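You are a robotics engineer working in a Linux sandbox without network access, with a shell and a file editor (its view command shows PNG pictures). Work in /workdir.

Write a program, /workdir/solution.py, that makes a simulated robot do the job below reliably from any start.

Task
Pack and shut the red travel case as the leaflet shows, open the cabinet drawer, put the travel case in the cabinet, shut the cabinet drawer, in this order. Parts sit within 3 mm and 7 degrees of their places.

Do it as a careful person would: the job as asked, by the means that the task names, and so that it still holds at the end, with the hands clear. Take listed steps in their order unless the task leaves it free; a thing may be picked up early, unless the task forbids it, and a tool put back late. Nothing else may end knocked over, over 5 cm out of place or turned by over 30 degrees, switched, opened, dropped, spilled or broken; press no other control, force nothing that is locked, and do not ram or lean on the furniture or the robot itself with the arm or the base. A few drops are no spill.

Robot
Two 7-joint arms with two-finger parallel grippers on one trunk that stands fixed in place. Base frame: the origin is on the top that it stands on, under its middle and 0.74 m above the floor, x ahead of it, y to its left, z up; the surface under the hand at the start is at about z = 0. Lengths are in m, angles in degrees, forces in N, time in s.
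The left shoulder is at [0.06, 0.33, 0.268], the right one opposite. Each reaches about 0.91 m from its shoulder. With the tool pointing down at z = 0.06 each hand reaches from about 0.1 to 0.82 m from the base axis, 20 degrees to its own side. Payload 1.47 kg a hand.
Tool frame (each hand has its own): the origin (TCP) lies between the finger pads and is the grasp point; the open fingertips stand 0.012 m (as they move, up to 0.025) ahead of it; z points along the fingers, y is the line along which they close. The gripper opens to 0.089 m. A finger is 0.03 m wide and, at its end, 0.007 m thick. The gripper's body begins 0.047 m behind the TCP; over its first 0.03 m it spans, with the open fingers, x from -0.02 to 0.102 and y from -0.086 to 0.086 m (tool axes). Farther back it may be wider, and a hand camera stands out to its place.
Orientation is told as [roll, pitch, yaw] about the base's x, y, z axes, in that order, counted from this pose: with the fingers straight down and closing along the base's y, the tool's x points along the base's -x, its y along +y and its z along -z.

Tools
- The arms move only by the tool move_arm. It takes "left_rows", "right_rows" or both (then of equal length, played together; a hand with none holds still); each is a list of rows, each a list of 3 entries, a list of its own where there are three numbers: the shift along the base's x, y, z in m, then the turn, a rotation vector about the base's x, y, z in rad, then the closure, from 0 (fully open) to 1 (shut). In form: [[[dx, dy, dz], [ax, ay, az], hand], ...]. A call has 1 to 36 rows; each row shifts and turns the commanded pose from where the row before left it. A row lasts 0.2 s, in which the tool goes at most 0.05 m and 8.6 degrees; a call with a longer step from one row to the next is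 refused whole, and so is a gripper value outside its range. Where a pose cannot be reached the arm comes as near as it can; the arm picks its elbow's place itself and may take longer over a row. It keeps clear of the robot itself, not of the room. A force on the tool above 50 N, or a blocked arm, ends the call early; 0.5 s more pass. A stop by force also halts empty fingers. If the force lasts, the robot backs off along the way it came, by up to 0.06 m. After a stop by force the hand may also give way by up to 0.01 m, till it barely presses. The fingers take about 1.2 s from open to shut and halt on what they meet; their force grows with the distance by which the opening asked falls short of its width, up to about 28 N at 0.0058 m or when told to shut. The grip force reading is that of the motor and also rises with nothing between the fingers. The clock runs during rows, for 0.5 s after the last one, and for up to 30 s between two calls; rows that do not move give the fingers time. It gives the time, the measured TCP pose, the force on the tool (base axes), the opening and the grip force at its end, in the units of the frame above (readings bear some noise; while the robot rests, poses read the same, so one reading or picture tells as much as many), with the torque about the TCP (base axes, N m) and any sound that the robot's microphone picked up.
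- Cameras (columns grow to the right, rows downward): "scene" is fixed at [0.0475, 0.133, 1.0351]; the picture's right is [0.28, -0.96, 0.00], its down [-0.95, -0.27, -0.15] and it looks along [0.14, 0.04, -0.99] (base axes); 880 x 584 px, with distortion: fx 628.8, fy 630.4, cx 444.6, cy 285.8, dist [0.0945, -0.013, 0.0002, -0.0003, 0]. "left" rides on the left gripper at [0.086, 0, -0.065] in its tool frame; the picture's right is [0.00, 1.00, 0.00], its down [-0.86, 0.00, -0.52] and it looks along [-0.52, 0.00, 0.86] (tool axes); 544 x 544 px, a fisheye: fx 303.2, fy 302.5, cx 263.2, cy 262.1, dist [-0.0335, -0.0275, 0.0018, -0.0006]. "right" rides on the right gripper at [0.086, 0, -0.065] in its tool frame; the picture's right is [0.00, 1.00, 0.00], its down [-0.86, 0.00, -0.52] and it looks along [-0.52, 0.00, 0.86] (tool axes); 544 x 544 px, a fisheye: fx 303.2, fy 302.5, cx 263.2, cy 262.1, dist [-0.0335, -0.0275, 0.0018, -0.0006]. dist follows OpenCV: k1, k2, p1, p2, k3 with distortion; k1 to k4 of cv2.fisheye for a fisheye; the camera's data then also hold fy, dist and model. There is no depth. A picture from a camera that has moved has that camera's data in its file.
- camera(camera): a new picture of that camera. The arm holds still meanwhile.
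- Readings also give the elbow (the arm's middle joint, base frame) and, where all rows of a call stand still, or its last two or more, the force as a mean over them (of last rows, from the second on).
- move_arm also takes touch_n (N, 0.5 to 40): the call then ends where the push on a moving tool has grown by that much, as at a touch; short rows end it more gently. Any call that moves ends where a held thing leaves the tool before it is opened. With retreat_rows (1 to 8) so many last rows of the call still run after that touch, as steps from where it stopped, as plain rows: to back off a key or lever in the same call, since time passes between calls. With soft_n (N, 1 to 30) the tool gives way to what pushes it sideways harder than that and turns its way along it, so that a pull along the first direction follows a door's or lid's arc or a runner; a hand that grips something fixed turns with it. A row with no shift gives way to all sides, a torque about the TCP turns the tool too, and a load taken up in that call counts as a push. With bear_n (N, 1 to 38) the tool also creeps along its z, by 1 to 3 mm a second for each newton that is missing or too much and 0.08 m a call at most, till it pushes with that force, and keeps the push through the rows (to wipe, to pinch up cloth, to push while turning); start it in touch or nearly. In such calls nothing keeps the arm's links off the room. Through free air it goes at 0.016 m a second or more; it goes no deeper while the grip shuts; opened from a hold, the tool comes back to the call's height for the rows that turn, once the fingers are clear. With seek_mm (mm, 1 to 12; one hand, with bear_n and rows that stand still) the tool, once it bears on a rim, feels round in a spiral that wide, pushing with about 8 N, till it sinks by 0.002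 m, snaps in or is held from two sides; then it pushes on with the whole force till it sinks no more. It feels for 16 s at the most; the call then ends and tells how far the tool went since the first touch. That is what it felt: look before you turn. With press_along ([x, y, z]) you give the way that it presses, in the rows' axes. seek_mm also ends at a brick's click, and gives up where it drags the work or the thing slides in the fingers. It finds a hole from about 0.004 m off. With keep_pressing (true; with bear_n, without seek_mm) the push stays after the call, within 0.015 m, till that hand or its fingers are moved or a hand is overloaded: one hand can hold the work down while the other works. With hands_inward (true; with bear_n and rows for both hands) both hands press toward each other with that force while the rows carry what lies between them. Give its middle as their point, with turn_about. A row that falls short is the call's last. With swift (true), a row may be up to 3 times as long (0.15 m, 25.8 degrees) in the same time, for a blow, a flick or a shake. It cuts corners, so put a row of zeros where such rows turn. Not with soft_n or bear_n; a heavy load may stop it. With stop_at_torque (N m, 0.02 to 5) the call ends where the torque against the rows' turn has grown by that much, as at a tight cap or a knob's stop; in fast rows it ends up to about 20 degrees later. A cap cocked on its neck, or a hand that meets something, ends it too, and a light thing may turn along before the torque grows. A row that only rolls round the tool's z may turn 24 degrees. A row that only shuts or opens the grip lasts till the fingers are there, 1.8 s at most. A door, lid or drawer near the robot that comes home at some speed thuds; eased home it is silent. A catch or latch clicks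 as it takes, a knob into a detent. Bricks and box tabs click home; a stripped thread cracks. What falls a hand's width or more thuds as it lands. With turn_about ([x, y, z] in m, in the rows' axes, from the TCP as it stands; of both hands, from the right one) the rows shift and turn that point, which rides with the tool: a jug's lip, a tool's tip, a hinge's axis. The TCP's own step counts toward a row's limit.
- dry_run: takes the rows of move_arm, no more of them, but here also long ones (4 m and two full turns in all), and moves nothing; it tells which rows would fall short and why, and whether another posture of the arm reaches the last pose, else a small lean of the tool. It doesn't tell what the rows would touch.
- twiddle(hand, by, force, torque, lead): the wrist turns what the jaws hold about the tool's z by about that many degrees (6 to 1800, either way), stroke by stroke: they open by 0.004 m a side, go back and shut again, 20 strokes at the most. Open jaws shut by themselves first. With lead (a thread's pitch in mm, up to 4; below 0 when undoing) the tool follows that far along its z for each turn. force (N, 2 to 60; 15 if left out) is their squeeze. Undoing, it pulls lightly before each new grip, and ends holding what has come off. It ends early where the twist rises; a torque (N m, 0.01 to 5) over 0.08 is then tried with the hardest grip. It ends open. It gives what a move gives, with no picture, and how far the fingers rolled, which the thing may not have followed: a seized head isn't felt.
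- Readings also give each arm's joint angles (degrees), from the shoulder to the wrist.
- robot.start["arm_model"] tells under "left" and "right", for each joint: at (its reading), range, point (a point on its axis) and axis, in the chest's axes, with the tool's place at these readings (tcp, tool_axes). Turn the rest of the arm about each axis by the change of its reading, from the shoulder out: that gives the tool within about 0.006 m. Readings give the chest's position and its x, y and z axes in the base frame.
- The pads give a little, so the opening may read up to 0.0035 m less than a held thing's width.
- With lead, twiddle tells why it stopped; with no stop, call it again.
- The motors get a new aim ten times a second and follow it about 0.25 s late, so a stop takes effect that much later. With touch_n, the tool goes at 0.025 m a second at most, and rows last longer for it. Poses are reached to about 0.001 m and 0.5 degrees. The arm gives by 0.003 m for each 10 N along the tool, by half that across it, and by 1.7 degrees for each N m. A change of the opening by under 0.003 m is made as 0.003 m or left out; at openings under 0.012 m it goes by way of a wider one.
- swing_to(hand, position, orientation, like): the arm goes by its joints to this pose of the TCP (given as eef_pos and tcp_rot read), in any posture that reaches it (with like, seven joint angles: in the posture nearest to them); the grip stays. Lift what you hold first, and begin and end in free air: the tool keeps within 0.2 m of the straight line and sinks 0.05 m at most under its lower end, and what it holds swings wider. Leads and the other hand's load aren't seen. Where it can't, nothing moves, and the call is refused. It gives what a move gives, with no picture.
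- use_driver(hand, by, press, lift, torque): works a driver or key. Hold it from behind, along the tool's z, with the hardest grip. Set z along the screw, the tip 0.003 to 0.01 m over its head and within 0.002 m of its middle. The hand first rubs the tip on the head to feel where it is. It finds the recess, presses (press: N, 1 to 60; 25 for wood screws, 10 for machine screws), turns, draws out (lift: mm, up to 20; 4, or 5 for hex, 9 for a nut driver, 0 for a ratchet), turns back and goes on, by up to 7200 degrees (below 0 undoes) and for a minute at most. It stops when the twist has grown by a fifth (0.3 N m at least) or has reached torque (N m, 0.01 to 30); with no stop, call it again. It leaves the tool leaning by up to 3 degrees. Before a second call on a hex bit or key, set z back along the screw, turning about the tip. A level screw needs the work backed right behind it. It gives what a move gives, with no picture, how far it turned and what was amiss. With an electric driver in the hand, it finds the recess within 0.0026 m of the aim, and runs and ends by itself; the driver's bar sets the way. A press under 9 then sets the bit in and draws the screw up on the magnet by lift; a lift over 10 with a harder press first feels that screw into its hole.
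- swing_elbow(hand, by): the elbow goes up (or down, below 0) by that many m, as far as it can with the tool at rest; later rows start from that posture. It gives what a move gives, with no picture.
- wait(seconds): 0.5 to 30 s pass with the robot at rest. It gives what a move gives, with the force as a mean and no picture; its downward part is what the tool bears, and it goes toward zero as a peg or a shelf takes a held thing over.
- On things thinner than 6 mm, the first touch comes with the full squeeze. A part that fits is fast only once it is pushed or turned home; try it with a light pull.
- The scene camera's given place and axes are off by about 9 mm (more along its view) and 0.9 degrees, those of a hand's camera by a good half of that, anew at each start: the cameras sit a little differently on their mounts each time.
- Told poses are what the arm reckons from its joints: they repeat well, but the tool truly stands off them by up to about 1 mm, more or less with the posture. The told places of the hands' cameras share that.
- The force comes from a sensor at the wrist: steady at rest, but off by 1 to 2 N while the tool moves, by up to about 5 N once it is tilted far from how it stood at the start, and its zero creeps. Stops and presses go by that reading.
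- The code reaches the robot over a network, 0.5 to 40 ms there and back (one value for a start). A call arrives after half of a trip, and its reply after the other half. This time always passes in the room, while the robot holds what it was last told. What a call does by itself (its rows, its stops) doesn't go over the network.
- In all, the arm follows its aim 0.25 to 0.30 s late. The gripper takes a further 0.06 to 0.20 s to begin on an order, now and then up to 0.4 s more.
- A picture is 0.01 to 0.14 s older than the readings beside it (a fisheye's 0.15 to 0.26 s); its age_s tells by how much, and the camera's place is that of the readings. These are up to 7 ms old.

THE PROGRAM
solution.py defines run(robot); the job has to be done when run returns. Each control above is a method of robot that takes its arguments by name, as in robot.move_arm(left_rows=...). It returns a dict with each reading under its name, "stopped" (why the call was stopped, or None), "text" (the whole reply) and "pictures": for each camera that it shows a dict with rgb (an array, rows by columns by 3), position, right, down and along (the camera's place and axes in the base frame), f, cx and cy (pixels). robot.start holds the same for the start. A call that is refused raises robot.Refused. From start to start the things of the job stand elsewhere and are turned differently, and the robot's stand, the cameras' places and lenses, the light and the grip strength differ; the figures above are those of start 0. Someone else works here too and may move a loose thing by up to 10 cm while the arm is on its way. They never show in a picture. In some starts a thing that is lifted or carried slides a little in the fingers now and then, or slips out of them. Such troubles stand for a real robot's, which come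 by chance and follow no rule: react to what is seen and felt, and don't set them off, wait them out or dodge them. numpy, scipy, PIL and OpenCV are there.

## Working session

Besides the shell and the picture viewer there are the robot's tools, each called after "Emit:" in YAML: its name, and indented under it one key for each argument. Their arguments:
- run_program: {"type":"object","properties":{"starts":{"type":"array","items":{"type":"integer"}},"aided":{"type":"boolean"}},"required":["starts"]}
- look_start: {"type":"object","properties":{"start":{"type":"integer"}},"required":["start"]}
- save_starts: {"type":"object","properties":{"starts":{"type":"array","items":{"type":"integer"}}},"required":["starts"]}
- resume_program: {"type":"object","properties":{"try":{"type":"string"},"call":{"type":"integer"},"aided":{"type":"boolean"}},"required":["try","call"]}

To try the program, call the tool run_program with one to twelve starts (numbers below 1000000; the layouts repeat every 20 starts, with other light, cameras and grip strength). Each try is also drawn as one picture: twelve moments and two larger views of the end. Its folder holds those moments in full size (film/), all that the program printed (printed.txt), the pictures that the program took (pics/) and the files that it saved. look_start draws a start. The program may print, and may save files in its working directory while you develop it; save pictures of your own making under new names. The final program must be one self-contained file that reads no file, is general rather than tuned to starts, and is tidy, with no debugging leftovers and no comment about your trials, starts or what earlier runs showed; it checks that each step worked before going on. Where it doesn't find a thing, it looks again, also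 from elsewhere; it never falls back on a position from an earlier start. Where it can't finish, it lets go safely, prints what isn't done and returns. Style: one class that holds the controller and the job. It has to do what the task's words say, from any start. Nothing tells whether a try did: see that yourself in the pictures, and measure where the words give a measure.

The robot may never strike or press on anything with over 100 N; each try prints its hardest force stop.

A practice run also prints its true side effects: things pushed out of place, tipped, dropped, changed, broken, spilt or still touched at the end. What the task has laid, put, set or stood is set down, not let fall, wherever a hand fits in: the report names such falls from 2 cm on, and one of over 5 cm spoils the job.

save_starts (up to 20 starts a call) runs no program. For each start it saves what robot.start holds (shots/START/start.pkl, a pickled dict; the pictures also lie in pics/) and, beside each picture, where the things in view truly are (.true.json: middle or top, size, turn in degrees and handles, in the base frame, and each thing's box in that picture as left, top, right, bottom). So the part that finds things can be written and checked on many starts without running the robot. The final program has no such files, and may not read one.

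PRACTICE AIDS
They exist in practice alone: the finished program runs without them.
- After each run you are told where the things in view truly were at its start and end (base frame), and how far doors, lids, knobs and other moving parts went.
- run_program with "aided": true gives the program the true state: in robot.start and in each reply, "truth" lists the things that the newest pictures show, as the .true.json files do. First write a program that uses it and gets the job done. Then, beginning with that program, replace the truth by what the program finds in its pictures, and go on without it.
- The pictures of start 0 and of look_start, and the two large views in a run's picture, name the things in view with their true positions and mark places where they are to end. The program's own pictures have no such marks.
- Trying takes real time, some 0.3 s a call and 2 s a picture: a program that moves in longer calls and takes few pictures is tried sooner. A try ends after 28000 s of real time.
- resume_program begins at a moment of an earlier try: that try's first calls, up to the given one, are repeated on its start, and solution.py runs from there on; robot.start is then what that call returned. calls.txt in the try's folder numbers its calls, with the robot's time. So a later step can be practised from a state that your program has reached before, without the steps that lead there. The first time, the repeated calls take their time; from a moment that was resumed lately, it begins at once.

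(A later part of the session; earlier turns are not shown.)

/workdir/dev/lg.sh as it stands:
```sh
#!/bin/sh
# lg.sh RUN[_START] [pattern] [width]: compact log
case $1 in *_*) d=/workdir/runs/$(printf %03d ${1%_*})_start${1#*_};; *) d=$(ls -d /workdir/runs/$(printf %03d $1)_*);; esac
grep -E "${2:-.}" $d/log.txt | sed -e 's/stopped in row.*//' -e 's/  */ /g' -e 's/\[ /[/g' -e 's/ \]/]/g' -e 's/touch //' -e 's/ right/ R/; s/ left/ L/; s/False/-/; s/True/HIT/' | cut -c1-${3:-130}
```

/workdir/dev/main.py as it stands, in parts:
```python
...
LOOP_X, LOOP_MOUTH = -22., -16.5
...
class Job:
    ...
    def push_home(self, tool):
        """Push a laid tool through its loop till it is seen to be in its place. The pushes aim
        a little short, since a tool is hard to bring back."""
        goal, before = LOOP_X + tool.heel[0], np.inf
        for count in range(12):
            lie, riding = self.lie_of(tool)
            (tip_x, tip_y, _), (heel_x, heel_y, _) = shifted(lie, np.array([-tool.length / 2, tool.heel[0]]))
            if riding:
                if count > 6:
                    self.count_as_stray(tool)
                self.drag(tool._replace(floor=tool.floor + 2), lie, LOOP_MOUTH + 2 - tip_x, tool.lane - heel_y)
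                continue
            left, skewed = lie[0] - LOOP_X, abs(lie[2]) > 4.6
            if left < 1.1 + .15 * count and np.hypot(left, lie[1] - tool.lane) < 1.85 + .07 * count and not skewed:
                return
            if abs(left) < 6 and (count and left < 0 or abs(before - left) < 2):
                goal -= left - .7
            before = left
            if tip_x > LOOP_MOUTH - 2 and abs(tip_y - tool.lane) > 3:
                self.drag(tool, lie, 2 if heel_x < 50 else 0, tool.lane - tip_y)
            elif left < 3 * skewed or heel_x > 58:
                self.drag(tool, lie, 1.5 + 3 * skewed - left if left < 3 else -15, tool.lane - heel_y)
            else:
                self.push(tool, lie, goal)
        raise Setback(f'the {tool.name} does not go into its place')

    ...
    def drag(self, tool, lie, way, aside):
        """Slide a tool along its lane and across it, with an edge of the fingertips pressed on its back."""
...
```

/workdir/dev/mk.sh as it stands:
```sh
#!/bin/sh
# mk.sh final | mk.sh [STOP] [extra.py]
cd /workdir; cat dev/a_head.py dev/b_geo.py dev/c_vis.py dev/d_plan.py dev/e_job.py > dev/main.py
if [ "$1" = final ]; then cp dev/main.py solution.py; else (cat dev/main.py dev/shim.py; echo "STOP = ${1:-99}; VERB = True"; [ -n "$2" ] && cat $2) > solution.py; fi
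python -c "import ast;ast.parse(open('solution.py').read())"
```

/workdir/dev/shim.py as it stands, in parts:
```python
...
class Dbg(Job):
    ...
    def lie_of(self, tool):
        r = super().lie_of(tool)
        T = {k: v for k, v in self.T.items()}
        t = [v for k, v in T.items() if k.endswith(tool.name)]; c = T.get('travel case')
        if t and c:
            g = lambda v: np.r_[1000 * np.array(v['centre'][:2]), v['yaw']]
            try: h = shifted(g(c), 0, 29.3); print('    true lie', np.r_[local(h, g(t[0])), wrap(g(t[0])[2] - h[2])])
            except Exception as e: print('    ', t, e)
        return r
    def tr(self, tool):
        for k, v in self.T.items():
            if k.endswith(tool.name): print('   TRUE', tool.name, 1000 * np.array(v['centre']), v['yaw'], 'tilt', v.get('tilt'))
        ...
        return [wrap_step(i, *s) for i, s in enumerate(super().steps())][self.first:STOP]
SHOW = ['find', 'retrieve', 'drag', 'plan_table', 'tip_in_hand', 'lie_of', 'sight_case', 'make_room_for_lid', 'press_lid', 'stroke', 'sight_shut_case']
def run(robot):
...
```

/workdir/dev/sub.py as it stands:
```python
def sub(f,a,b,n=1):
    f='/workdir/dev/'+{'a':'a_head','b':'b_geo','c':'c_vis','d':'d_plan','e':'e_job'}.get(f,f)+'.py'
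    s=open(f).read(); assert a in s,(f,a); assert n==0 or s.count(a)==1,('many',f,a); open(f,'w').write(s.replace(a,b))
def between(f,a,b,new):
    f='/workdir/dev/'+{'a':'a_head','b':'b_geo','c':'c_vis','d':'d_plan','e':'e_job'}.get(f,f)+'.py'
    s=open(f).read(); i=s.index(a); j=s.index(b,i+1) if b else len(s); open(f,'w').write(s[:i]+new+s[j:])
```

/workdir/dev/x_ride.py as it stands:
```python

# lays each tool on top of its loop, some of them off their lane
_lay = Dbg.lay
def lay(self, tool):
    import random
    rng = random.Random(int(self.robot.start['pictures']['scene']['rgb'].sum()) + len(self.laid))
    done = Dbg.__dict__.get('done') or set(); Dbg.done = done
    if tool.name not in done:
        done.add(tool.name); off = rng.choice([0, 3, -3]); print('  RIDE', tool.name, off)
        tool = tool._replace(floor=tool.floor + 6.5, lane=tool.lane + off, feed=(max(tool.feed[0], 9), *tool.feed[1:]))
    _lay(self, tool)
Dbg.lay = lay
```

Emit:
run_program:
  starts: [144,151,153]
  aided: true

```text
start 144: the program ran to its end; ended at 1147 s after 911 calls; force stops 0; side effects: none; picture: runs/103_start144/film.png
truly, at the start (base frame, m): travel case middle [0.203, 0.089, 0.007], turned -26.0 degrees; knurled cuticle pusher middle [0.253, -0.087, 0.02], turned -111.0 degrees; brass ear pick middle [0.343, -0.121, 0.02], turned -111.0 degrees; pocket nail file middle [0.283, -0.098, 0.02], turned -111.0 degrees; fingernail clipper middle [0.223, -0.076, 0.021], turned -111.0 degrees; slant tweezers middle [0.373, -0.132, 0.021], turned -111.0 degrees; toenail clipper middle [0.313, -0.11, 0.022], turned -111.0 degrees; cabinet drawer middle [0.438, 0.335, 0.034], slid to 0.0 (shut 0.0, open 0.135); manicure leaflet middle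 [0.553, -0.102, 0.133], turned -82.0 degrees; one drawer cabinet middle [0.463, 0.321, 0.046], turned -120.0 degrees; tool rest middle [0.298, -0.104, 0.009], turned -111.0 degrees; travel case lid middle [0.229, 0.141, 0.004], turned to 180.0 degrees (shut 0.0, open 180.0); pocket nail file elastic middle [0.202, 0.136, 0.009], slid to -0.0 (shut 0.0, open 0.004); brass ear pick elastic middle [0.209, 0.151, 0.009], slid to -0.0 (shut 0.0, open 0.004); knurled cuticle pusher elastic middle [0.216, 0.166, 0.009], slid to -0.0 (shut 0.0, open 0.004); fingernail clipper elastic middle [0.191, 0.114, 0.007], slid to -0.0 (shut 0.0, open 0.004)
truly, at the end (base frame, m): travel case middle [0.278, 0.059, 0.007], turned -82.0 degrees; knurled cuticle pusher middle [0.357, 0.061, 0.01], turned -88.0 degrees; brass ear pick middle [0.342, -0.121, 0.02], turned -111.0 degrees; pocket nail file middle [0.282, -0.098, 0.02], turned -111.0 degrees; fingernail clipper middle [0.222, -0.075, 0.021], turned -111.0 degrees; slant tweezers middle [0.372, -0.132, 0.021], turned -111.0 degrees; toenail clipper middle [0.312, -0.109, 0.022], turned -111.0 degrees; cabinet drawer middle [0.438, 0.335, 0.034], slid to 0.0 (shut 0.0, open 0.135); one drawer cabinet middle [0.463, 0.321, 0.046], turned -120.0 degrees; manicure leaflet middle [0.553, -0.102, 0.133], turned -82.0 degrees; knurled cuticle pusher elastic middle [0.348, 0.091, 0.009], slid to -0.0 (shut 0.0, open 0.004); tool rest middle [0.297, -0.104, 0.009], turned -111.0 degrees; brass ear pick elastic middle [0.332, 0.089, 0.009], slid to -0.0 (shut 0.0, open 0.004); pocket nail file elastic middle [0.315, 0.087, 0.009], slid to -0.0 (shut 0.0, open 0.004); fingernail clipper elastic middle [0.291, 0.083, 0.007], slid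 to -0.0 (shut 0.0, open 0.004); slant tweezers elastic middle [0.275, 0.081, 0.007], slid to -0.0 (shut 0.0, open 0.004)
truly, parts that move: cabinet drawer slides from 0 (shut) to 135 (open) mm: 0 at the start, 0 to 0 on the way, 0 at the end; travel case lid turns from 0 (shut) to 180 (open) degrees: 180 at the start, 179.9 to 181 on the way, 180 at the end; pocket nail file elastic slides from 0 (shut) to 4 (open) mm: -0 at the start, -0 to -0 on the way, -0 at the end; brass ear pick elastic slides from 0 (shut) to 4 (open) mm: -0 at the start, -0 to -0 on the way, -0 at the end; knurled cuticle pusher elastic slides from 0 (shut) to 4 (open) mm: -0 at the start, -0 to -0 on the way, -0 at the end; fingernail clipper elastic slides from 0 (shut) to 4 (open) mm: -0 at the start, -0 to -0 on the way, -0 at the end; toenail clipper elastic slides from 0 (shut) to 4 (open) mm: -0 at the start, -0 to -0 on the way, -0 at the end; slant tweezers elastic slides from 0 (shut) to 4 (open) mm: -0 at the start, -0 to -0 on the way, -0 at the end
pack the cuticle pusher: the cuticle pusher is not in its lane
pack the cuticle pusher: the right arm stopped: stopped in row 3 (right hand): the held thing left the tool; the commanded pose is now the measured one
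pack the cuticle pusher: the right arm stopped: stopped in row 3 (right hand): the held thing left the tool; the commanded pose is now the measured one
pack the cuticle pusher: the right arm stopped: stopped in row 3 (right hand): the held thing left the tool; the commanded pose is now the measured one
pack the cuticle pusher: the right arm stopped: stopped in row 3 (right hand): the held thing left the tool; the commanded pose is now the measured one
pack the cuticle pusher: the right arm stopped: stopped in row 3 (right hand): the held thing left the tool; the commanded pose is now the measured one
pack the cuticle pusher: the right arm stopped: stopped in row 3 (right hand): the held thing left the tool; the commanded pose is now the measured one
pack the cuticle pusher: the right arm stopped: stopped in row 3 (right hand): the held thing left the tool; the commanded pose is now the measured one
pack the cuticle pusher: the right arm stopped: stopped in row 3 (right hand): the held thing left the tool; the commanded pose is now the measured one
pack the cuticle pusher: the right arm stopped: stopped in row 3 (right hand): the held thing left the tool; the commanded pose is now the measured one
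Not done: pack the cuticle pusher, pack the ear pick, pack the nail file, pack the fingernail clipper, pack the toenail clipper, pack the tweezers, check the packing

start 151: the program ran to its end; ended at 1394 s after 1081 calls; force stops 0; side effects: none; picture: runs/103_start151/film.png
truly, at the start (base frame, m): travel case middle [0.321, -0.062, 0.007], turned -41.0 degrees; knurled cuticle pusher middle [0.181, -0.222, 0.02], turned -96.0 degrees; brass ear pick middle [0.276, -0.232, 0.02], turned -96.0 degrees; pocket nail file middle [0.213, -0.225, 0.02], turned -96.0 degrees; fingernail clipper middle [0.149, -0.219, 0.021], turned -96.0 degrees; slant tweezers middle [0.308, -0.235, 0.021], turned -96.0 degrees; toenail clipper middle [0.244, -0.228, 0.022], turned -96.0 degrees; cabinet drawer middle [0.384, 0.248, 0.034], slid to 0.0 (shut 0.0, open 0.135); manicure leaflet middle [0.581, -0.174, 0.133], turned -79.0 degrees; one drawer cabinet middle [0.411, 0.256, 0.046], turned -73.0 degrees; knurled cuticle pusher elastic middle [0.353, 0.009, 0.009], slid to -0.0 (shut 0.0, open 0.004); brass ear pick elastic middle [0.342, -0.004, 0.009], slid to -0.0 (shut 0.0, open 0.004); pocket nail file elastic middle [0.332, -0.016, 0.009], slid to -0.0 (shut 0.0, open 0.004); travel case lid middle [0.359, -0.018, 0.004], turned to 180.0 degrees (shut 0.0, open 180.0); fingernail clipper elastic middle [0.316, -0.035, 0.007], slid to -0.0 (shut 0.0, open 0.004); slant tweezers elastic middle [0.305, -0.047, 0.007], slid to -0.0 (shut 0.0, open 0.004)
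truly, at the end (base frame, m): travel case middle [0.308, -0.125, 0.007], turned -132.0 degrees; knurled cuticle pusher middle [0.359, -0.187, 0.01], turned -136.0 degrees; brass ear pick middle [0.369, -0.318, 0.02], turned -56.0 degrees; pocket nail file middle [0.316, -0.355, 0.02], turned -56.0 degrees; fingernail clipper middle [0.263, -0.391, 0.021], turned -56.0 degrees; slant tweezers middle [0.395, -0.3, 0.021], turned -56.0 degrees; toenail clipper middle [0.342, -0.337, 0.022], turned -56.0 degrees; cabinet drawer middle [0.384, 0.248, 0.034], slid to 0.0 (shut 0.0, open 0.135); one drawer cabinet middle [0.411, 0.256, 0.046], turned -73.0 degrees; tool rest middle [0.329, -0.345, 0.009], turned -56.0 degrees; manicure leaflet middle [0.581, -0.174, 0.133], turned -79.0 degrees; knurled cuticle pusher elastic middle [0.379, -0.158, 0.009], slid to -0.0 (shut 0.0, open 0.004); travel case lid middle [0.351, -0.163, 0.004], turned to 180.0 degrees (shut 0.0, open 180.0); brass ear pick elastic middle [0.366, -0.147, 0.009], slid to -0.0 (shut 0.0, open 0.004); pocket nail file elastic middle [0.354, -0.136, 0.009], slid to -0.0 (shut 0.0, open 0.004); fingernail clipper elastic middle [0.336, -0.119, 0.007], slid to -0.0 (shut 0.0, open 0.004)
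truly, parts that move: cabinet drawer slides from 0 (shut) to 135 (open) mm: 0 at the start, 0 to 0 on the way, 0 at the end; knurled cuticle pusher elastic slides from 0 (shut) to 4 (open) mm: -0 at the start, -0 to -0 on the way, -0 at the end; brass ear pick elastic slides from 0 (shut) to 4 (open) mm: -0 at the start, -0 to -0 on the way, -0 at the end; pocket nail file elastic slides from 0 (shut) to 4 (open) mm: -0 at the start, -0 to -0 on the way, -0 at the end; travel case lid turns from 0 (shut) to 180 (open) degrees: 180 at the start, 179.8 to 181 on the way, 180 at the end; fingernail clipper elastic slides from 0 (shut) to 4 (open) mm: -0 at the start, -0 to -0 on the way, -0 at the end; slant tweezers elastic slides from 0 (shut) to 4 (open) mm: -0 at the start, -0 to -0 on the way, -0 at the end; toenail clipper elastic slides from 0 (shut) to 4 (open) mm: -0 at the start, -0 to -0 on the way, -0 at the end
pack the cuticle pusher: the cuticle pusher is not in its lane
pack the cuticle pusher: the right arm stopped: stopped in row 3 (right hand): the held thing left the tool; the commanded pose is now the measured one
pack the cuticle pusher: the right arm stopped: stopped in row 3 (right hand): the held thing left the tool; the commanded pose is now the measured one
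pack the cuticle pusher: the right arm stopped: stopped in row 3 (right hand): the held thing left the tool; the commanded pose is now the measured one
pack the cuticle pusher: the right arm stopped: stopped in row 3 (right hand): the held thing left the tool; the commanded pose is now the measured one
pack the cuticle pusher: the right arm stopped: stopped in row 3 (right hand): the held thing left the tool; the commanded pose is now the measured one
pack the cuticle pusher: the right arm stopped: stopped in row 3 (right hand): the held thing left the tool; the commanded pose is now the measured one
pack the cuticle pusher: the right arm stopped: stopped in row 3 (right hand): the held thing left the tool; the commanded pose is now the measured one
pack the cuticle pusher: the right arm stopped: stopped in row 3 (right hand): the held thing left the tool; the commanded pose is now the measured one
pack the cuticle pusher: the right arm stopped: stopped in row 3 (right hand): the held thing left the tool; the commanded pose is now the measured one
Not done: pack the cuticle pusher, pack the ear pick, pack the nail file, pack the fingernail clipper, pack the toenail clipper, pack the tweezers, check the packing

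start 153: the program ran to its end; ended at 1321 s after 1044 calls; force stops 0; side effects: none; picture: runs/103_start153/film.png
truly, at the start (base frame, m): travel case middle [0.217, -0.016, 0.007], turned 0.0 degrees; knurled cuticle pusher middle [0.36, -0.211, 0.02], turned -95.0 degrees; brass ear pick middle [0.456, -0.22, 0.02], turned -95.0 degrees; pocket nail file middle [0.392, -0.214, 0.02], turned -95.0 degrees; fingernail clipper middle [0.328, -0.208, 0.021], turned -95.0 degrees; slant tweezers middle [0.488, -0.222, 0.021], turned -95.0 degrees; toenail clipper middle [0.424, -0.217, 0.022], turned -95.0 degrees; cabinet drawer middle [0.388, 0.283, 0.034], slid to 0.0 (shut 0.0, open 0.135); manicure leaflet middle [0.643, -0.111, 0.133], turned -95.0 degrees; tool rest middle [0.408, -0.215, 0.009], turned -95.0 degrees; one drawer cabinet middle [0.416, 0.288, 0.046], turned -80.0 degrees; toenail clipper elastic middle [0.195, -0.032, 0.008], slid to -0.0 (shut 0.0, open 0.004); slant tweezers elastic middle [0.195, -0.015, 0.007], slid to -0.0 (shut 0.0, open 0.004); fingernail clipper elastic middle [0.195, 0.001, 0.007], slid to -0.0 (shut 0.0, open 0.004); travel case lid middle [0.217, 0.042, 0.004], turned to 180.0 degrees (shut 0.0, open 180.0); pocket nail file elastic middle [0.195, 0.025, 0.009], slid to -0.0 (shut 0.0, open 0.004)
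truly, at the end (base frame, m): travel case middle [0.339, 0.012, 0.007], turned -145.0 degrees; knurled cuticle pusher middle [0.372, -0.061, 0.01], turned -152.0 degrees; brass ear pick middle [0.456, -0.22, 0.02], turned -95.0 degrees; pocket nail file middle [0.393, -0.214, 0.02], turned -95.0 degrees; fingernail clipper middle [0.329, -0.208, 0.021], turned -95.0 degrees; slant tweezers middle [0.488, -0.222, 0.021], turned -95.0 degrees; toenail clipper middle [0.425, -0.217, 0.022], turned -95.0 degrees; cabinet drawer middle [0.388, 0.283, 0.034], slid to 0.0 (shut 0.0, open 0.135); one drawer cabinet middle [0.416, 0.288, 0.046], turned -80.0 degrees; tool rest middle [0.409, -0.215, 0.009], turned -95.0 degrees; manicure leaflet middle [0.643, -0.111, 0.133], turned -95.0 degrees; toenail clipper elastic middle [0.348, 0.037, 0.008], slid to -0.0 (shut 0.0, open 0.004); knurled cuticle pusher elastic middle [0.399, -0.037, 0.009], slid to -0.0 (shut 0.0, open 0.004); travel case lid middle [0.372, -0.035, 0.004], turned to 180.0 degrees (shut 0.0, open 180.0); brass ear pick elastic middle [0.39, -0.023, 0.009], slid to -0.0 (shut 0.0, open 0.004); slant tweezers elastic middle [0.357, 0.024, 0.007], slid to -0.0 (shut 0.0, open 0.004)
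truly, parts that move: cabinet drawer slides from 0 (shut) to 135 (open) mm: 0 at the start, 0 to 0 on the way, 0 at the end; toenail clipper elastic slides from 0 (shut) to 4 (open) mm: -0 at the start, -0 to -0 on the way, -0 at the end; slant tweezers elastic slides from 0 (shut) to 4 (open) mm: -0 at the start, -0 to -0 on the way, -0 at the end; fingernail clipper elastic slides from 0 (shut) to 4 (open) mm: -0 at the start, -0 to -0 on the way, -0 at the end; travel case lid turns from 0 (shut) to 180 (open) degrees: 180 at the start, 180 to 181 on the way, 180 at the end; pocket nail file elastic slides from 0 (shut) to 4 (open) mm: -0 at the start, -0 to -0 on the way, -0 at the end; knurled cuticle pusher elastic slides from 0 (shut) to 4 (open) mm: -0 at the start, -0 to -0 on the way, -0 at the end; brass ear pick elastic slides from 0 (shut) to 4 (open) mm: -0 at the start, -0 to -0 on the way, -0 at the end
pack the cuticle pusher: the cuticle pusher is not in its lane
pack the cuticle pusher: the right arm stopped: stopped in row 3 (right hand): the held thing left the tool; the commanded pose is now the measured one
pack the cuticle pusher: the right arm stopped: stopped in row 3 (right hand): the held thing left the tool; the commanded pose is now the measured one
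pack the cuticle pusher: the right arm stopped: stopped in row 3 (right hand): the held thing left the tool; the commanded pose is now the measured one
pack the cuticle pusher: the right arm stopped: stopped in row 3 (right hand): the held thing left the tool; the commanded pose is now the measured one
pack the cuticle pusher: the right arm stopped: stopped in row 3 (right hand): the held thing left the tool; the commanded pose is now the measured one
pack the cuticle pusher: the right arm stopped: stopped in row 3 (right hand): the held thing left the tool; the commanded pose is now the measured one
pack the cuticle pusher: the right arm stopped: stopped in row 3 (right hand): the held thing left the tool; the commanded pose is now the measured one
pack the cuticle pusher: the right arm stopped: stopped in row 3 (right hand): the held thing left the tool; the commanded pose is now the measured one
pack the cuticle pusher: the right arm stopped: stopped in row 3 (right hand): the held thing left the tool; the commanded pose is now the measured one
Not done: pack the cuticle pusher, pack the ear pick, pack the nail file, pack the fingernail clipper, pack the toenail clipper, pack the tweezers, check the packing
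```

```bash
cd /workdir && dev/lg.sh 103_153 . 150 | sed -n '/RIDE/,$p' | grep -v "match\|fit \|swing\|MOVED" | head -130
```

```text
 RIDE cuticle pusher 0
 pic 22 R [277.7 -40.9 63.7 -140.3 -0.1 -0.2] j [36 -2 16 150 1 31 12] t=198
 tip_in_hand cuticle pusher [70.4 -0.8 25.1]
 R - [334.5 -85.3 50. -143.7 -7.2 0.2] off [-0.2 -0.2 -0.8] F [-0.1 -0.4 0.5] gap 5.9 
 pic 23 R [334.5 -85. 50.2 -143.7 -7.1 0.2] j [30 5 11 143 0 38 5] t=204
 R - [334.2 -85.1 46.5 -143.7 -7.1 0.2] off [-0.5 -0. 0.7] F [-0.1 -0.1 0.3] gap 5.9 
 R - [348.8 -72.1 41.4 -145. -1.9 -0.2] off [0.2 -0.7 0.8] F [0.2 -0.4 0.2] gap 5.9 
 pic 24 R [322.1 -66.4 72.1 -165. 17.9 0.1] j [20 -7 25 160 -27 12 57] t=215
 true lie [7.5 41.9 -4.]
 lie_of cuticle pusher (array([6. , 42.1, -4.]), np.HIT_)
 closed R [359.5 -64.9 56.9 4.6 -24.9 0.] gap 0.0 grip 22.2 F [-0.6 0.6 -0.7] j [34 1 5 151 -68 15 -78]
 L HIT [395.3 18.5 35.6 -140.3 -25. -0.3] off [0.7 -0.5 10.5] F [0.5 -1. 0.5] gap 34.1 
 R - [358.8 -65.1 45.2 4.6 -24.9 0.] off [0.2 0.2 0.4] F [-0.6 0.4 -0.8] gap 0.0 
 R HIT [358.5 -65.3 41.5 4.6 -24.9 0.] off [-0.1 0. 5.7] F [-0.7 0.5 0.1] gap 0.0 
 drag None
 pic 25 R [441.5 -66.1 71.1 -15.4 17.9 0.] j [27 20 1 116 14 56 -144] t=256
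 true lie [10.7 44.4 -5.]
 lie_of cuticle pusher (array([9.2, 44.8, -5.]), np.HIT_)
 L HIT [396. 17.9 35.4 -140.6 -24.8 0.3] off [1.1 -0.1 10.3] F [1. -0.8 1.1] gap 34.1 
 R - [358.9 -70.7 44.6 4.4 -24.9 0.1] off [1. -0.6 -0.2] F [-0.6 0.7 -0.6] gap 0.0 
 R HIT [358.2 -70.4 41.2 4.4 -24.8 0.] off [0.3 -0.3 5.4] F [-0.8 0.4 -0.5] gap 0.0 
 drag None
 pic 26 R [441. -67.6 71.6 -15.6 17.7 0.2] j [31 20 -2 116 16 56 -145] t=291
 true lie [12.8 45.3 -6.]
 lie_of cuticle pusher (array([11.7, 46.2, -6.]), np.HIT_)
 L HIT [395.3 17.5 35.6 -140.9 -25.2 0.1] off [0. 0.5 10.5] F [0.4 -0.6 0.3] gap 34.1 
 R - [356.4 -73.7 44.7 4.2 -24.9 -0.1] off [-0.3 -0.3 -0.1] F [-0.3 0.9 -0.8] gap 0.0 
 R HIT [356.9 -73.4 41.3 4.2 -24.9 -0.1] off [0.2 -0. 5.5] F [-0.6 0.5 -0.1] gap 0.0 
 drag None
 pic 27 R [441.3 -68.6 71. -15.8 17.8 0.3] j [34 20 -6 117 17 56 -146] t=325
 true lie [12. 45.9 -6.]
 lie_of cuticle pusher (array([12.4, 46.4, -6.]), np.HIT_)
 L HIT [395.7 16.2 35.6 -141.1 -25.2 0.] off [-0. 0. 10.5] F [0.7 -0.6 0.7] gap 34.1 
 R - [356.8 -73.9 44.7 3.8 -24.9 0.] off [0.4 0.7 -0.1] F [-0.7 0.4 -0.8] gap 0.0 
 R HIT [357.3 -74.7 41. 3.8 -24.9 0.] off [0.9 -0.1 5.2] F [-1. 0.4 0.] gap 0.0 
 drag None
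 pic 28 R [441.2 -69.3 71.6 -15.9 18. 0.2] j [37 20 -9 116 19 57 -147] t=360
 true lie [13.4 46.1 -6.]
 lie_of cuticle pusher (array([12.4, 46.4, -6.]), np.HIT_)
 L HIT [396.1 15.8 35.6 -141. -24.7 -0.3] off [0. 0.5 10.5] F [0.6 -0.5 0.4] gap 34.1 
 R - [356.6 -75.4 44.5 4. -24.9 -0.1] off [-0.1 0.1 -0.3] F [-0.8 0.7 -0.9] gap 0.0 
 R HIT [356.1 -75.6 41.1 4. -24.9 0.] off [-0.6 -0.1 5.3] F [-0.9 0.3 0.] gap 0.0 
 drag None
 pic 29 R [442.6 -70.2 71.5 -16.1 18. 0.] j [39 21 -11 116 19 57 -148] t=395
 true lie [13.4 46.1 -7.]
 lie_of cuticle pusher (array([13.2, 46.9, -6.5]), np.HIT_)
 L HIT [397.3 15.3 35.5 -141.4 -24.8 -0.1] off [0.4 0.4 10.4] F [0.6 -0.1 0.4] gap 34.1 
 R - [356.8 -76.3 45.1 3.4 -24.9 0.] off [0.3 0. 0.3] F [-0.8 0.6 -1.] gap 0.0 
 R HIT [356.4 -76.4 41. 3.4 -24.9 0.] off [-0.1 -0.1 5.2] F [-0.9 0.5 0.] gap 0.0 
 drag None
 pic 30 R [443. -71.7 71.5 -16.2 17.9 0.3] j [41 20 -14 116 21 57 -149] t=428
 true lie [13.5 46.4 -6.]
 lie_of cuticle pusher (array([13.2, 46.9, -6.]), np.HIT_)
 L HIT [397.5 13.5 35.6 -141.8 -24.9 0.1] off [0.4 -0.4 10.5] F [0.1 -0.3 0.5] gap 34.1 
 R - [355.8 -77.6 44.6 3. -25.2 -0.1] off [-0.4 -0.4 -0.2] F [-0.7 0.3 -0.9] gap 0.0 
 R HIT [356.5 -77. 41.2 3.1 -25.2 -0.1] off [0.3 0.2 5.4] F [-1. 0.4 -0.1] gap 0.0 
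 drag None
 pic 31 R [441.6 -73. 71.1 -16.8 18.1 0.] j [44 21 -16 116 22 58 -149] t=463
 true lie [14.1 47.2 -7.]
 lie_of cuticle pusher (array([13.6, 47. , -6.]), np.HIT_)
pack the cuticle pusher: the cuticle pusher is not in its lane
== 5 pack the cuticle pusher call 321 t=466 real 290
 pic 32 R [357.9 -239.1 90.3 -94.8 0.1 -0.1] j [31 -17 -15 159 -7 37 -63] t=474
 pic 33 R [383.1 -268.9 151.6 -114.7 18.1 0.1] j [27 -30 -25 160 4 39 -65] t=478
 pic 34 R [358.1 -239. 90.6 -94.9 0.1 0.2] j [30 -17 -14 159 -7 37 -63] t=482
 TRUE cuticle pusher [370. -70. 12.] -149.0 tilt 4
 pic 35 R [367.6 -82.5 82.1 -75. 18. 0.2] j [50 -1 -17 147 32 31 -99] t=486
 closed R [367.6 -82.5 82.1 -75. 18. 0.2] gap 0.0 grip 23.1 F [1.1 0. -0.2] j [50 -1 -17 147 32 31 -99]
 pic 36 R [361.7 -144.7 101.8 -75. 18. 0.3] j [44 -11 -20 153 23 36 -99] t=490
 pic 37 R [442.9 -133.6 101.5 -75. 18. 0.2] j [43 3 -23 136 30 41 -107] t=493
 pic 38 R [412. -59.4 101.7 -55.2 18. 0.1] j [47 7 -16 131 28 46 -114] t=496
 stray 100 [370.5 -68. -148.3 8.8 -0.1] 0.60
 pic 39 R [375.8 -137.9 52.1 -54.7 18. 0.1] j [43 4 -18 145 31 38 -127] t=502
 pic 40 R [436.5 -135.3 51.5 -55. 18.1 0.1] j [45 14 -25 133 34 44 -131] t=504
 pic 41 R [404.8 -84.1 52. -55. 18.1 0.1] j [50 12 -21 135 35 40 -124] t=507
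 stray 10 [370.3 -68.1 -148.8 8.8 -0.1] 0.59
 TRUE cuticle pusher [370. -70. 12.] -149.0 tilt 4
 find cuticle pusher [370.3 -68.1 -148.8 8.8 -0.1]
 R - [391.2 -55.8 37.3 -148.8 0.1 -0.2] off [0.3 -0.1 0.1] F [0. 0.3 -0.3] gap 20.0 
 closed R [391.8 -55.4 39. -148.8 0.2 -0.3] gap 0.0 grip 21.8 F [0.4 0.3 3.3] j [70 14 -29 137 14 30 -2]
 FAILED R [391.5 -56.2 51.5 -148.8 0.2 -0.3] to [390.9 -55.7 77.2 -148.8 0. 0.] j [70 12 -30 137 12 32 0] []
pack the cuticle pusher: the R arm stopped: 
== 5 pack the cuticle pusher call 376 t=531 real 332
 pic 42 R [357.7 -238.2 90. -94.9 -0.1 0.] j [26 -16 -10 159 -5 37 -64] t=545
 pic 43 R [382.8 -268.1 151.3 -114.8 18. -0.1] j [23 -29 -21 160 8 39 -67] t=549
 pic 44 R [358.2 -238.3 89.7 -94.9 0.1 0.] j [26 -16 -10 159 -4 36 -64] t=554
 TRUE cuticle pusher [371. -71. 12.] -143.0 tilt 11
 pic 45 R [367.5 -82.3 81.5 -75. 17.8 -0.2] j [45 -1 -11 147 32 32 -99] t=557
 closed R [367.7 -82.4 81.3 -75. 17.8 0.1] gap 0.0 grip 22.4 F [0.9 -0.1 -0.2] j [45 -1 -11 147 32 32 -99]
 pic 46 R [345.3 -151.7 101.4 -75. 17.8 0.1] j [38 -14 -15 156 23 36 -99] t=561
 pic 47 R [427.5 -150.4 101.5 -74.9 17.8 0.1] j [38 0 -18 140 27 41 -107] t=564
 pic 48 R [404.5 -70.7 101.7 -55.1 17.8 0.] j [42 5 -12 133 27 45 -114] t=567
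 stray 100 [371.3 -67.9 -143.2 9.3 -0.1] 0.52
 pic 49 R [378.6 -139.4 51.4 -55. 17.8 0.] j [38 4 -14 145 31 38 -126] t=572
 pic 50 R [438.4 -131.5 51.2 -55. 17.8 0.] j [40 14 -18 132 32 43 -129] t=575
 pic 51 R [402.1 -83.4 51.5 -55. 17.8 0.] j [44 11 -14 136 33 39 -122] t=578
 stray 10 [370.4 -68.7 -143. 8.9 -0.1] 0.50
 TRUE cuticle pusher [371. -71. 12.] -143.0 tilt 11
 find cuticle pusher [370.4 -68.7 -143. 8.9 -0.1]
 R - [389.8 -53.8 36.5 -142.9 0.1 0.] off [0.2 0.4 -0.7] F [0.2 0.2 -0.1] gap 20.0 
 closed R [390.4 -52.6 39.2 -142.9 0.2 -0.1] gap 0.0 grip 22.2 F [-0.1 0.5 4.4] j [63 13 -23 137 10 30 -5]
 FAILED R [389.7 -53.6 53.8 -143. 0.2 0.] to [389.6 -54.2 77.2 -143. 0. 0.] j [64 11 -24 137 8 32 -3] []
pack the cuticle pusher: the R arm stopped: 
== 5 pack the cuticle pusher call 430 t=596 real 376
 pic 52 R [358.4 -239. 89.9 -94.9 -0.1 0.] j [55 -20 -41 158 -21 39 -52] t=601
 pic 53 R [383.2 -268.2 151.6 -114.7 17.8 0.] j [46 -38 -46 159 -17 40 -48] t=605
 pic 54 R [357.4 -238.2 90. -95. -0.1 -0.3] j [23 -16 -6 159 -3 37 -65] t=611
 TRUE cuticle pusher [370. -70. 12.] -144.0 tilt 12
 pic 55 R [367.2 -79.9 81.4 -75.2 17.8 0.1] j [41 0 -7 147 32 31 -98] t=615
 closed R [367.2 -79.8 81.4 -75.2 17.8 0.1] gap 0.0 grip 23.0 F [1.1 0. -0.1] j [41 0 -7 147 32 31 -98]
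 pic 56 R [348. -156. 101.1 -75.2 17.8 -0.1] j [34 -14 -12 156 24 37 -101] t=619
 pic 57 R [429.8 -146.5 101.4 -75.2 17.8 -0.1] j [34 0 -14 140 28 41 -106] t=622
 pic 58 R [399.5 -72. 101.6 -55.3 17.8 0.] j [38 4 -8 134 26 45 -114] t=625
 stray 100 [370.5 -66.9 -143.3 9.4 -0.1] 0.53
 pic 59 R [377.5 -138.1 51.2 -54.8 17.8 0.] j [35 4 -10 145 30 38 -126] t=630
 pic 60 R [437.6 -131.1 51.4 -55.3 17.8 -0.1] j [32 13 -11 133 30 42 -127] t=633
 pic 61 R [401.6 -83.2 51.2 -55.3 17.8 -0.1] j [36 11 -7 136 31 38 -120] t=636
 stray 10 [370.6 -66.7 -143.2 9.4 -0.1] 0.54
 TRUE cuticle pusher [370. -70. 12.] -144.0 tilt 12
 find cuticle pusher [370.6 -66.7 -143.2 9.4 -0.1]
 R - [389.7 -53. 37.3 -143.3 0.1 -0.3] off [-0.1 -0.7 0.1] F [0.2 0.3 -0.1] gap 20.0 
 closed R [390.7 -52.1 38.9 -143.4 0.2 -0.3] gap 0.0 grip 22.3 F [0.4 0.4 3.1] j [57 13 -17 137 8 30 -2]
 FAILED R [389.8 -52.7 52.3 -143.4 0.2 -0.3] to [389.8 -52.3 77.2 -143.2 0. 0.] j [57 11 -17 137 6 32 -1] []
pack the cuticle pusher: the R arm stopped: 
== 5 pack the cuticle pusher call 487 t=658 real 417
 pic 62 R [357.7 -237.6 89.5 -94.8 -0.1 -0.1] j [26 -16 -10 159 -4 37 -64] t=671
 pic 63 R [382.5 -268.4 151.8 -114.8 17.8 -0.3] j [23 -29 -21 159 8 40 -67] t=676
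 pic 64 R [358. -238.3 90.3 -95.1 -0.1 -0.1] j [26 -16 -9 159 -4 37 -64] t=680
 TRUE cuticle pusher [370. -67. 11.] -147.0 tilt 43
 pic 65 R [366.6 -79. 81.6 -75.2 18.1 -0.1] j [44 0 -10 147 33 32 -99] t=685
```

```bash
cd /workdir && cat > /tmp/a.py <<'E'
import glob,re
for f in sorted(glob.glob('runs/*/log.txt')):
    if not 60<int(f.split('/')[1][:3])<103: continue
    L=open(f).read().split('\n')
    for i,l in enumerate(L):
        if l.startswith('  drag '):
            b=[x for x in L[max(0,i-22):i] if 'lie_of' in x or x.startswith('  find')][-1:]
            t=[x for x in L[i-5:i] if 'touch right True' in x][-1:]
            a=[x for x in L[i:i+40] if 'lie_of' in x or x.startswith('  find')][:1]
            if t: print(f[5:17],re.sub(' +',' ',' '.join(b)+' | '+re.sub(r'F .*','',t[0][21:])+' | '+re.sub(r'.*\[','[',' '.join(a))))
E
python /tmp/a.py | tail -50
```

```text
067_start21/  lie_of nail file [19.2 14.3 4.5] | [331.7 -65.3 39.7 6.1 -24.9 0.1] off [-0.2 -0.2 5.9] | [ 3.2 13.9 5.5]
067_start25/  lie_of tweezers [ 21.6 -28. 1.5] | [308.5 -39.3 37. 6.1 -24.9 0.1] off [-0.4 0.3 4.1] | [ 7.2 -26.4 1.5]
073_start58/  lie_of nail file [21.2 15.9 4. ] | [ 237.6 -139.9 38.2 7.4 -15. 0. ] off [-0.3 0.3 5.7] | [ 5.2 14.3 6. ]
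074_start69/  lie_of cuticle pusher [-24.4 45.7 -1. ] | [ 377.5 -178.5 39.6 82.6 -24.9 0. ] off [ 0. -0.3 5.7] | [-22.4 45.7 -1. ]
080_start79/  lie_of nail file [-22. 12.4 7.5] | [240.1 24.4 39.1 100.2 -25. 0.1] off [-0. -0.2 5.6] | [-22.4 12.3 7.5]
080_start79/  lie_of nail file [-22.4 12.3 7.5] | [241. 25.2 39.3 100.3 -25.2 -0.2] off [0.3 0.1 5.8] | [-20.4 12.3 7. ]
081_start79/  lie_of nail file [-21.3 12.6 8. ] | [240.5 25. 39.4 100.6 -25. 0.1] off [-0.2 -0.3 5.9] | [-18.8 11.5 2. ]
082_start73/  lie_of fingernail clipper [ 9.2 -15.5 5. ] | [328.6 -24.2 39.7 3.7 -25.1 -0.3] off [ 0.1 -0.2 5. ] | [ 9.2 -14.3 1.5]
083_start105  lie_of nail file [18.7 14.8 4. ] | [358.8 -78.3 38.2 6.9 -14.8 -0.3] off [ 0.6 -0.1 5.5] | [ 6. 10.7 0.5]
084_start65/  lie_of ear pick [-25.2 28.7 -7.5] | [429.2 -64.6 38.1 6. -15.1 -0.2] off [-0. 0.4 5.3] | [-18.8 29.6 -2.5]
084_start65/  lie_of nail file [-25.6 11.9 -2.5] | [418.5 -56.8 38.4 5.6 -14.8 0.1] off [ 0.2 -0.1 5.6] | [-22. 12.7 -2. ]
085_start115  lie_of cuticle pusher [-23.6 46.5 0. ] | [402.8 -45.4 40.5 75.4 -25. -0.2] off [-0.1 -0.4 5.8] | [-21.2 44.5 0.5]
085_start115  lie_of nail file [21.6 14.4 4. ] | [349.8 -54. 40. 6.4 -25. -0.2] off [ 0. -0.3 5.3] | [ 6. 11.1 0.5]
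086_start110  lie_of nail file [22. 15.6 4. ] | [187.3 -93. 38.7 105.9 -14.8 0.1] off [-0.5 0. 5.8] | [12. 12.2 4. ]
087_start119  lie_of cuticle pusher [-23.6 46.5 -1. ] | [280.2 52.3 38.7 35.5 -15.1 -0.1] off [ 0.2 -0.2 5.8] | [-22. 45.3 -1. ]
087_start119  lie_of nail file [-23.6 12.7 6.5] | [248.7 52.9 38.5 36.6 -15. 0.1] off [0.1 0. 5.6] | [-22.3 11.5 3.5]
088_start123  lie_of cuticle pusher [-23.6 46.5 -1. ] | [390.2 -1.9 38.6 61.3 -14.9 0. ] off [-0.4 0.2 5.4] | [-23.6 46.5 -1. ]
088_start123  lie_of cuticle pusher [-23.6 46.5 -1. ] | [390.8 -2.5 38.6 60.9 -15. -0.1] off [ 0. -0.4 5.4] | [-23.6 46.5 -1. ]
088_start125  lie_of nail file [-20.4 13.4 5. ] | [439.9 -40.2 38.9 20.8 -15. 0. ] off [-0.4 -0.1 5.3] | [-20.1 11.6 3.5]
095_start130  find fingernail clipper [ 175.7 -72.8 -110.3 5. 0. ] | [166.6 -85.6 39.6 105.5 -14.9 -0.3] off [ 0.1 -0.1 5.5] | [ 158.8 -64.3 -112.8 5. 0. ]
096_start140  lie_of nail file [18.8 14.3 4. ] | [267.6 33.3 39.4 25.6 -24.9 -0.3] off [0.5 0.1 5.8] | [ 3.6 11.1 1. ]
096_start147  lie_of nail file [20.8 15.1 4. ] | [193.3 -99.4 38.6 107.7 -15.1 0.1] off [ 0.1 -0.3 5.9] | [ 6.4 11.5 1.5]
```

```bash
cd /workdir && python - <<'E'
exec(open('dev/sub.py').read())
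sub('e', """                if count > 6:
                    self.count_as_stray(tool)
                self.drag(tool._replace(floor=tool.floor + 2), lie, LOOP_MOUTH + 2 - tip_x, tool.lane - heel_y)
""", """                if count > 2:
                    self.count_as_stray(tool)
                self.drag(tool._replace(heel=[tool.length / 2 + 1]), lie, LOOP_MOUTH + 2 - tip_x, 0)
""")
sub('shim', """        r = super().lie_of(tool)
""", """        r, riding = super().lie_of(tool)
        if riding: print('    RIDING')
""")
sub('shim', """            except Exception as e: print('    ', t, e)
        return r
""", """            except Exception as e: print('    ', t, e)
        print('  lie_of', tool.name, r)
        return r, riding
""")
sub('shim', "'tip_in_hand', 'lie_of', ", "'tip_in_hand', ")
E
cat >> dev/x_ride.py <<'E'
class Skip(Exception): pass
def count_as_stray(self, tool): raise Skip()
_pack = Dbg.pack
def pack(self, tool):
    try: _pack(self, tool)
    except Skip: print('SKIPPED', tool.name)
Dbg.count_as_stray, Dbg.pack = count_as_stray, pack
E
dev/mk.sh 11 dev/x_ride.py
```

```text
(no output)
```

Emit:
run_program:
  starts: [144,153]
  aided: true

```text
start 144: the program ran to its end; ended at 977 s after 668 calls; force stops 0; side effects: none; picture: runs/104_start144/film.png
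truly, at the start (base frame, m): travel case middle [0.203, 0.089, 0.007], turned -26.0 degrees; knurled cuticle pusher middle [0.253, -0.087, 0.02], turned -111.0 degrees; brass ear pick middle [0.343, -0.121, 0.02], turned -111.0 degrees; pocket nail file middle [0.283, -0.098, 0.02], turned -111.0 degrees; fingernail clipper middle [0.223, -0.076, 0.021], turned -111.0 degrees; slant tweezers middle [0.373, -0.132, 0.021], turned -111.0 degrees; toenail clipper middle [0.313, -0.11, 0.022], turned -111.0 degrees; cabinet drawer middle [0.438, 0.335, 0.034], slid to 0.0 (shut 0.0, open 0.135); manicure leaflet middle [0.553, -0.102, 0.133], turned -82.0 degrees; one drawer cabinet middle [0.463, 0.321, 0.046], turned -120.0 degrees; tool rest middle [0.298, -0.104, 0.009], turned -111.0 degrees; travel case lid middle [0.229, 0.141, 0.004], turned to 180.0 degrees (shut 0.0, open 180.0); pocket nail file elastic middle [0.202, 0.136, 0.009], slid to -0.0 (shut 0.0, open 0.004); brass ear pick elastic middle [0.209, 0.151, 0.009], slid to -0.0 (shut 0.0, open 0.004); knurled cuticle pusher elastic middle [0.216, 0.166, 0.009], slid to -0.0 (shut 0.0, open 0.004); fingernail clipper elastic middle [0.191, 0.114, 0.007], slid to -0.0 (shut 0.0, open 0.004)
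truly, at the end (base frame, m): travel case middle [0.295, 0.051, 0.007], turned -69.0 degrees; knurled cuticle pusher middle [0.364, 0.066, 0.012], turned -74.0 degrees; brass ear pick middle [0.348, 0.068, 0.012], turned -69.0 degrees; pocket nail file middle [0.339, 0.059, 0.012], turned -64.0 degrees; fingernail clipper middle [0.203, -0.096, 0.021], turned -111.0 degrees; slant tweezers middle [0.353, -0.152, 0.021], turned -111.0 degrees; toenail clipper middle [0.293, -0.13, 0.022], turned -111.0 degrees; cabinet drawer middle [0.438, 0.335, 0.034], slid to 0.0 (shut 0.0, open 0.135); one drawer cabinet middle [0.463, 0.321, 0.046], turned -120.0 degrees; manicure leaflet middle [0.553, -0.102, 0.133], turned -82.0 degrees; tool rest middle [0.278, -0.124, 0.009], turned -111.0 degrees; knurled cuticle pusher elastic middle [0.356, 0.098, 0.009], slid to -0.0 (shut 0.0, open 0.004); brass ear pick elastic middle [0.341, 0.092, 0.009], slid to -0.0 (shut 0.0, open 0.004); pocket nail file elastic middle [0.326, 0.087, 0.009], slid to -0.0 (shut 0.0, open 0.004); fingernail clipper elastic middle [0.303, 0.078, 0.007], slid to -0.0 (shut 0.0, open 0.004); travel case lid middle [0.349, 0.072, 0.004], turned to 180.0 degrees (shut 0.0, open 180.0)
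truly, parts that move: cabinet drawer slides from 0 (shut) to 135 (open) mm: 0 at the start, 0 to 0 on the way, 0 at the end; travel case lid turns from 0 (shut) to 180 (open) degrees: 180 at the start, 178.4 to 181 on the way, 180 at the end; pocket nail file elastic slides from 0 (shut) to 4 (open) mm: -0 at the start, -0 to -0 on the way, -0 at the end; brass ear pick elastic slides from 0 (shut) to 4 (open) mm: -0 at the start, -0 to -0 on the way, -0 at the end; knurled cuticle pusher elastic slides from 0 (shut) to 4 (open) mm: -0 at the start, -0 to -0 on the way, -0 at the end; fingernail clipper elastic slides from 0 (shut) to 4 (open) mm: -0 at the start, -0 to -0 on the way, -0 at the end; toenail clipper elastic slides from 0 (shut) to 4 (open) mm: -0 at the start, -0 to -0 on the way, -0 at the end; slant tweezers elastic slides from 0 (shut) to 4 (open) mm: -0 at the start, -0 to -0 on the way, -0 at the end
SKIPPED cuticle pusher
SKIPPED ear pick
SKIPPED nail file
pack the fingernail clipper: the grip missed
pack the fingernail clipper: the grip missed
pack the fingernail clipper: the grip missed
pack the fingernail clipper: the grip missed
pack the fingernail clipper: the grip missed
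pack the fingernail clipper: the grip missed
pack the fingernail clipper: the grip missed
pack the fingernail clipper: the grip missed
pack the fingernail clipper: the grip missed
pack the fingernail clipper: the grip missed
Not done: pack the fingernail clipper, pack the toenail clipper, pack the tweezers

start 153: the program ran to its end; ended at 935 s after 635 calls; force stops 0; side effects: none; picture: runs/104_start153/film.png
truly, at the start (base frame, m): travel case middle [0.217, -0.016, 0.007], turned 0.0 degrees; knurled cuticle pusher middle [0.36, -0.211, 0.02], turned -95.0 degrees; brass ear pick middle [0.456, -0.22, 0.02], turned -95.0 degrees; pocket nail file middle [0.392, -0.214, 0.02], turned -95.0 degrees; fingernail clipper middle [0.328, -0.208, 0.021], turned -95.0 degrees; slant tweezers middle [0.488, -0.222, 0.021], turned -95.0 degrees; toenail clipper middle [0.424, -0.217, 0.022], turned -95.0 degrees; cabinet drawer middle [0.388, 0.283, 0.034], slid to 0.0 (shut 0.0, open 0.135); manicure leaflet middle [0.643, -0.111, 0.133], turned -95.0 degrees; tool rest middle [0.408, -0.215, 0.009], turned -95.0 degrees; one drawer cabinet middle [0.416, 0.288, 0.046], turned -80.0 degrees; toenail clipper elastic middle [0.195, -0.032, 0.008], slid to -0.0 (shut 0.0, open 0.004); slant tweezers elastic middle [0.195, -0.015, 0.007], slid to -0.0 (shut 0.0, open 0.004); fingernail clipper elastic middle [0.195, 0.001, 0.007], slid to -0.0 (shut 0.0, open 0.004); travel case lid middle [0.217, 0.042, 0.004], turned to 180.0 degrees (shut 0.0, open 180.0); pocket nail file elastic middle [0.195, 0.025, 0.009], slid to -0.0 (shut 0.0, open 0.004)
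truly, at the end (base frame, m): travel case middle [0.332, 0.03, 0.007], turned -158.0 degrees; knurled cuticle pusher middle [0.373, -0.027, 0.013], turned -166.0 degrees; brass ear pick middle [0.373, -0.024, 0.009], turned -172.0 degrees; pocket nail file middle [0.337, -0.017, 0.012], turned -155.0 degrees; fingernail clipper middle [0.329, -0.208, 0.021], turned -95.0 degrees; slant tweezers middle [0.488, -0.222, 0.021], turned -95.0 degrees; toenail clipper middle [0.425, -0.216, 0.022], turned -95.0 degrees; cabinet drawer middle [0.388, 0.283, 0.034], slid to 0.0 (shut 0.0, open 0.135); one drawer cabinet middle [0.416, 0.288, 0.046], turned -80.0 degrees; tool rest middle [0.409, -0.215, 0.009], turned -95.0 degrees; manicure leaflet middle [0.643, -0.111, 0.133], turned -95.0 degrees; toenail clipper elastic middle [0.347, 0.052, 0.008], slid to -0.0 (shut 0.0, open 0.004); slant tweezers elastic middle [0.353, 0.037, 0.007], slid to -0.0 (shut 0.0, open 0.004); knurled cuticle pusher elastic middle [0.38, -0.031, 0.009], slid to -0.0 (shut 0.0, open 0.004); fingernail clipper elastic middle [0.359, 0.022, 0.007], slid to -0.0 (shut 0.0, open 0.004); travel case lid middle [0.353, -0.024, 0.004], turned to 180.0 degrees (shut 0.0, open 180.0)
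truly, parts that move: cabinet drawer slides from 0 (shut) to 135 (open) mm: 0 at the start, 0 to 0 on the way, 0 at the end; toenail clipper elastic slides from 0 (shut) to 4 (open) mm: -0 at the start, -0 to -0 on the way, -0 at the end; slant tweezers elastic slides from 0 (shut) to 4 (open) mm: -0 at the start, -0 to -0 on the way, -0 at the end; fingernail clipper elastic slides from 0 (shut) to 4 (open) mm: -0 at the start, -0 to -0 on the way, -0 at the end; travel case lid turns from 0 (shut) to 180 (open) degrees: 180 at the start, 179.3 to 181 on the way, 180 at the end; pocket nail file elastic slides from 0 (shut) to 4 (open) mm: -0 at the start, -0 to -0 on the way, -0 at the end; knurled cuticle pusher elastic slides from 0 (shut) to 4 (open) mm: -0 at the start, -0 to -0 on the way, -0 at the end; brass ear pick elastic slides from 0 (shut) to 4 (open) mm: -0 at the start, -0 to -0 on the way, -0 at the end
SKIPPED cuticle pusher
SKIPPED ear pick
SKIPPED nail file
pack the fingernail clipper: the grip missed
pack the fingernail clipper: the grip missed
pack the fingernail clipper: the grip missed
pack the fingernail clipper: the grip missed
pack the fingernail clipper: the grip missed
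pack the fingernail clipper: the grip missed
pack the fingernail clipper: the grip missed
pack the fingernail clipper: the grip missed
pack the fingernail clipper: the grip missed
pack the fingernail clipper: the grip missed
Not done: pack the fingernail clipper, pack the toenail clipper, pack the tweezers
```

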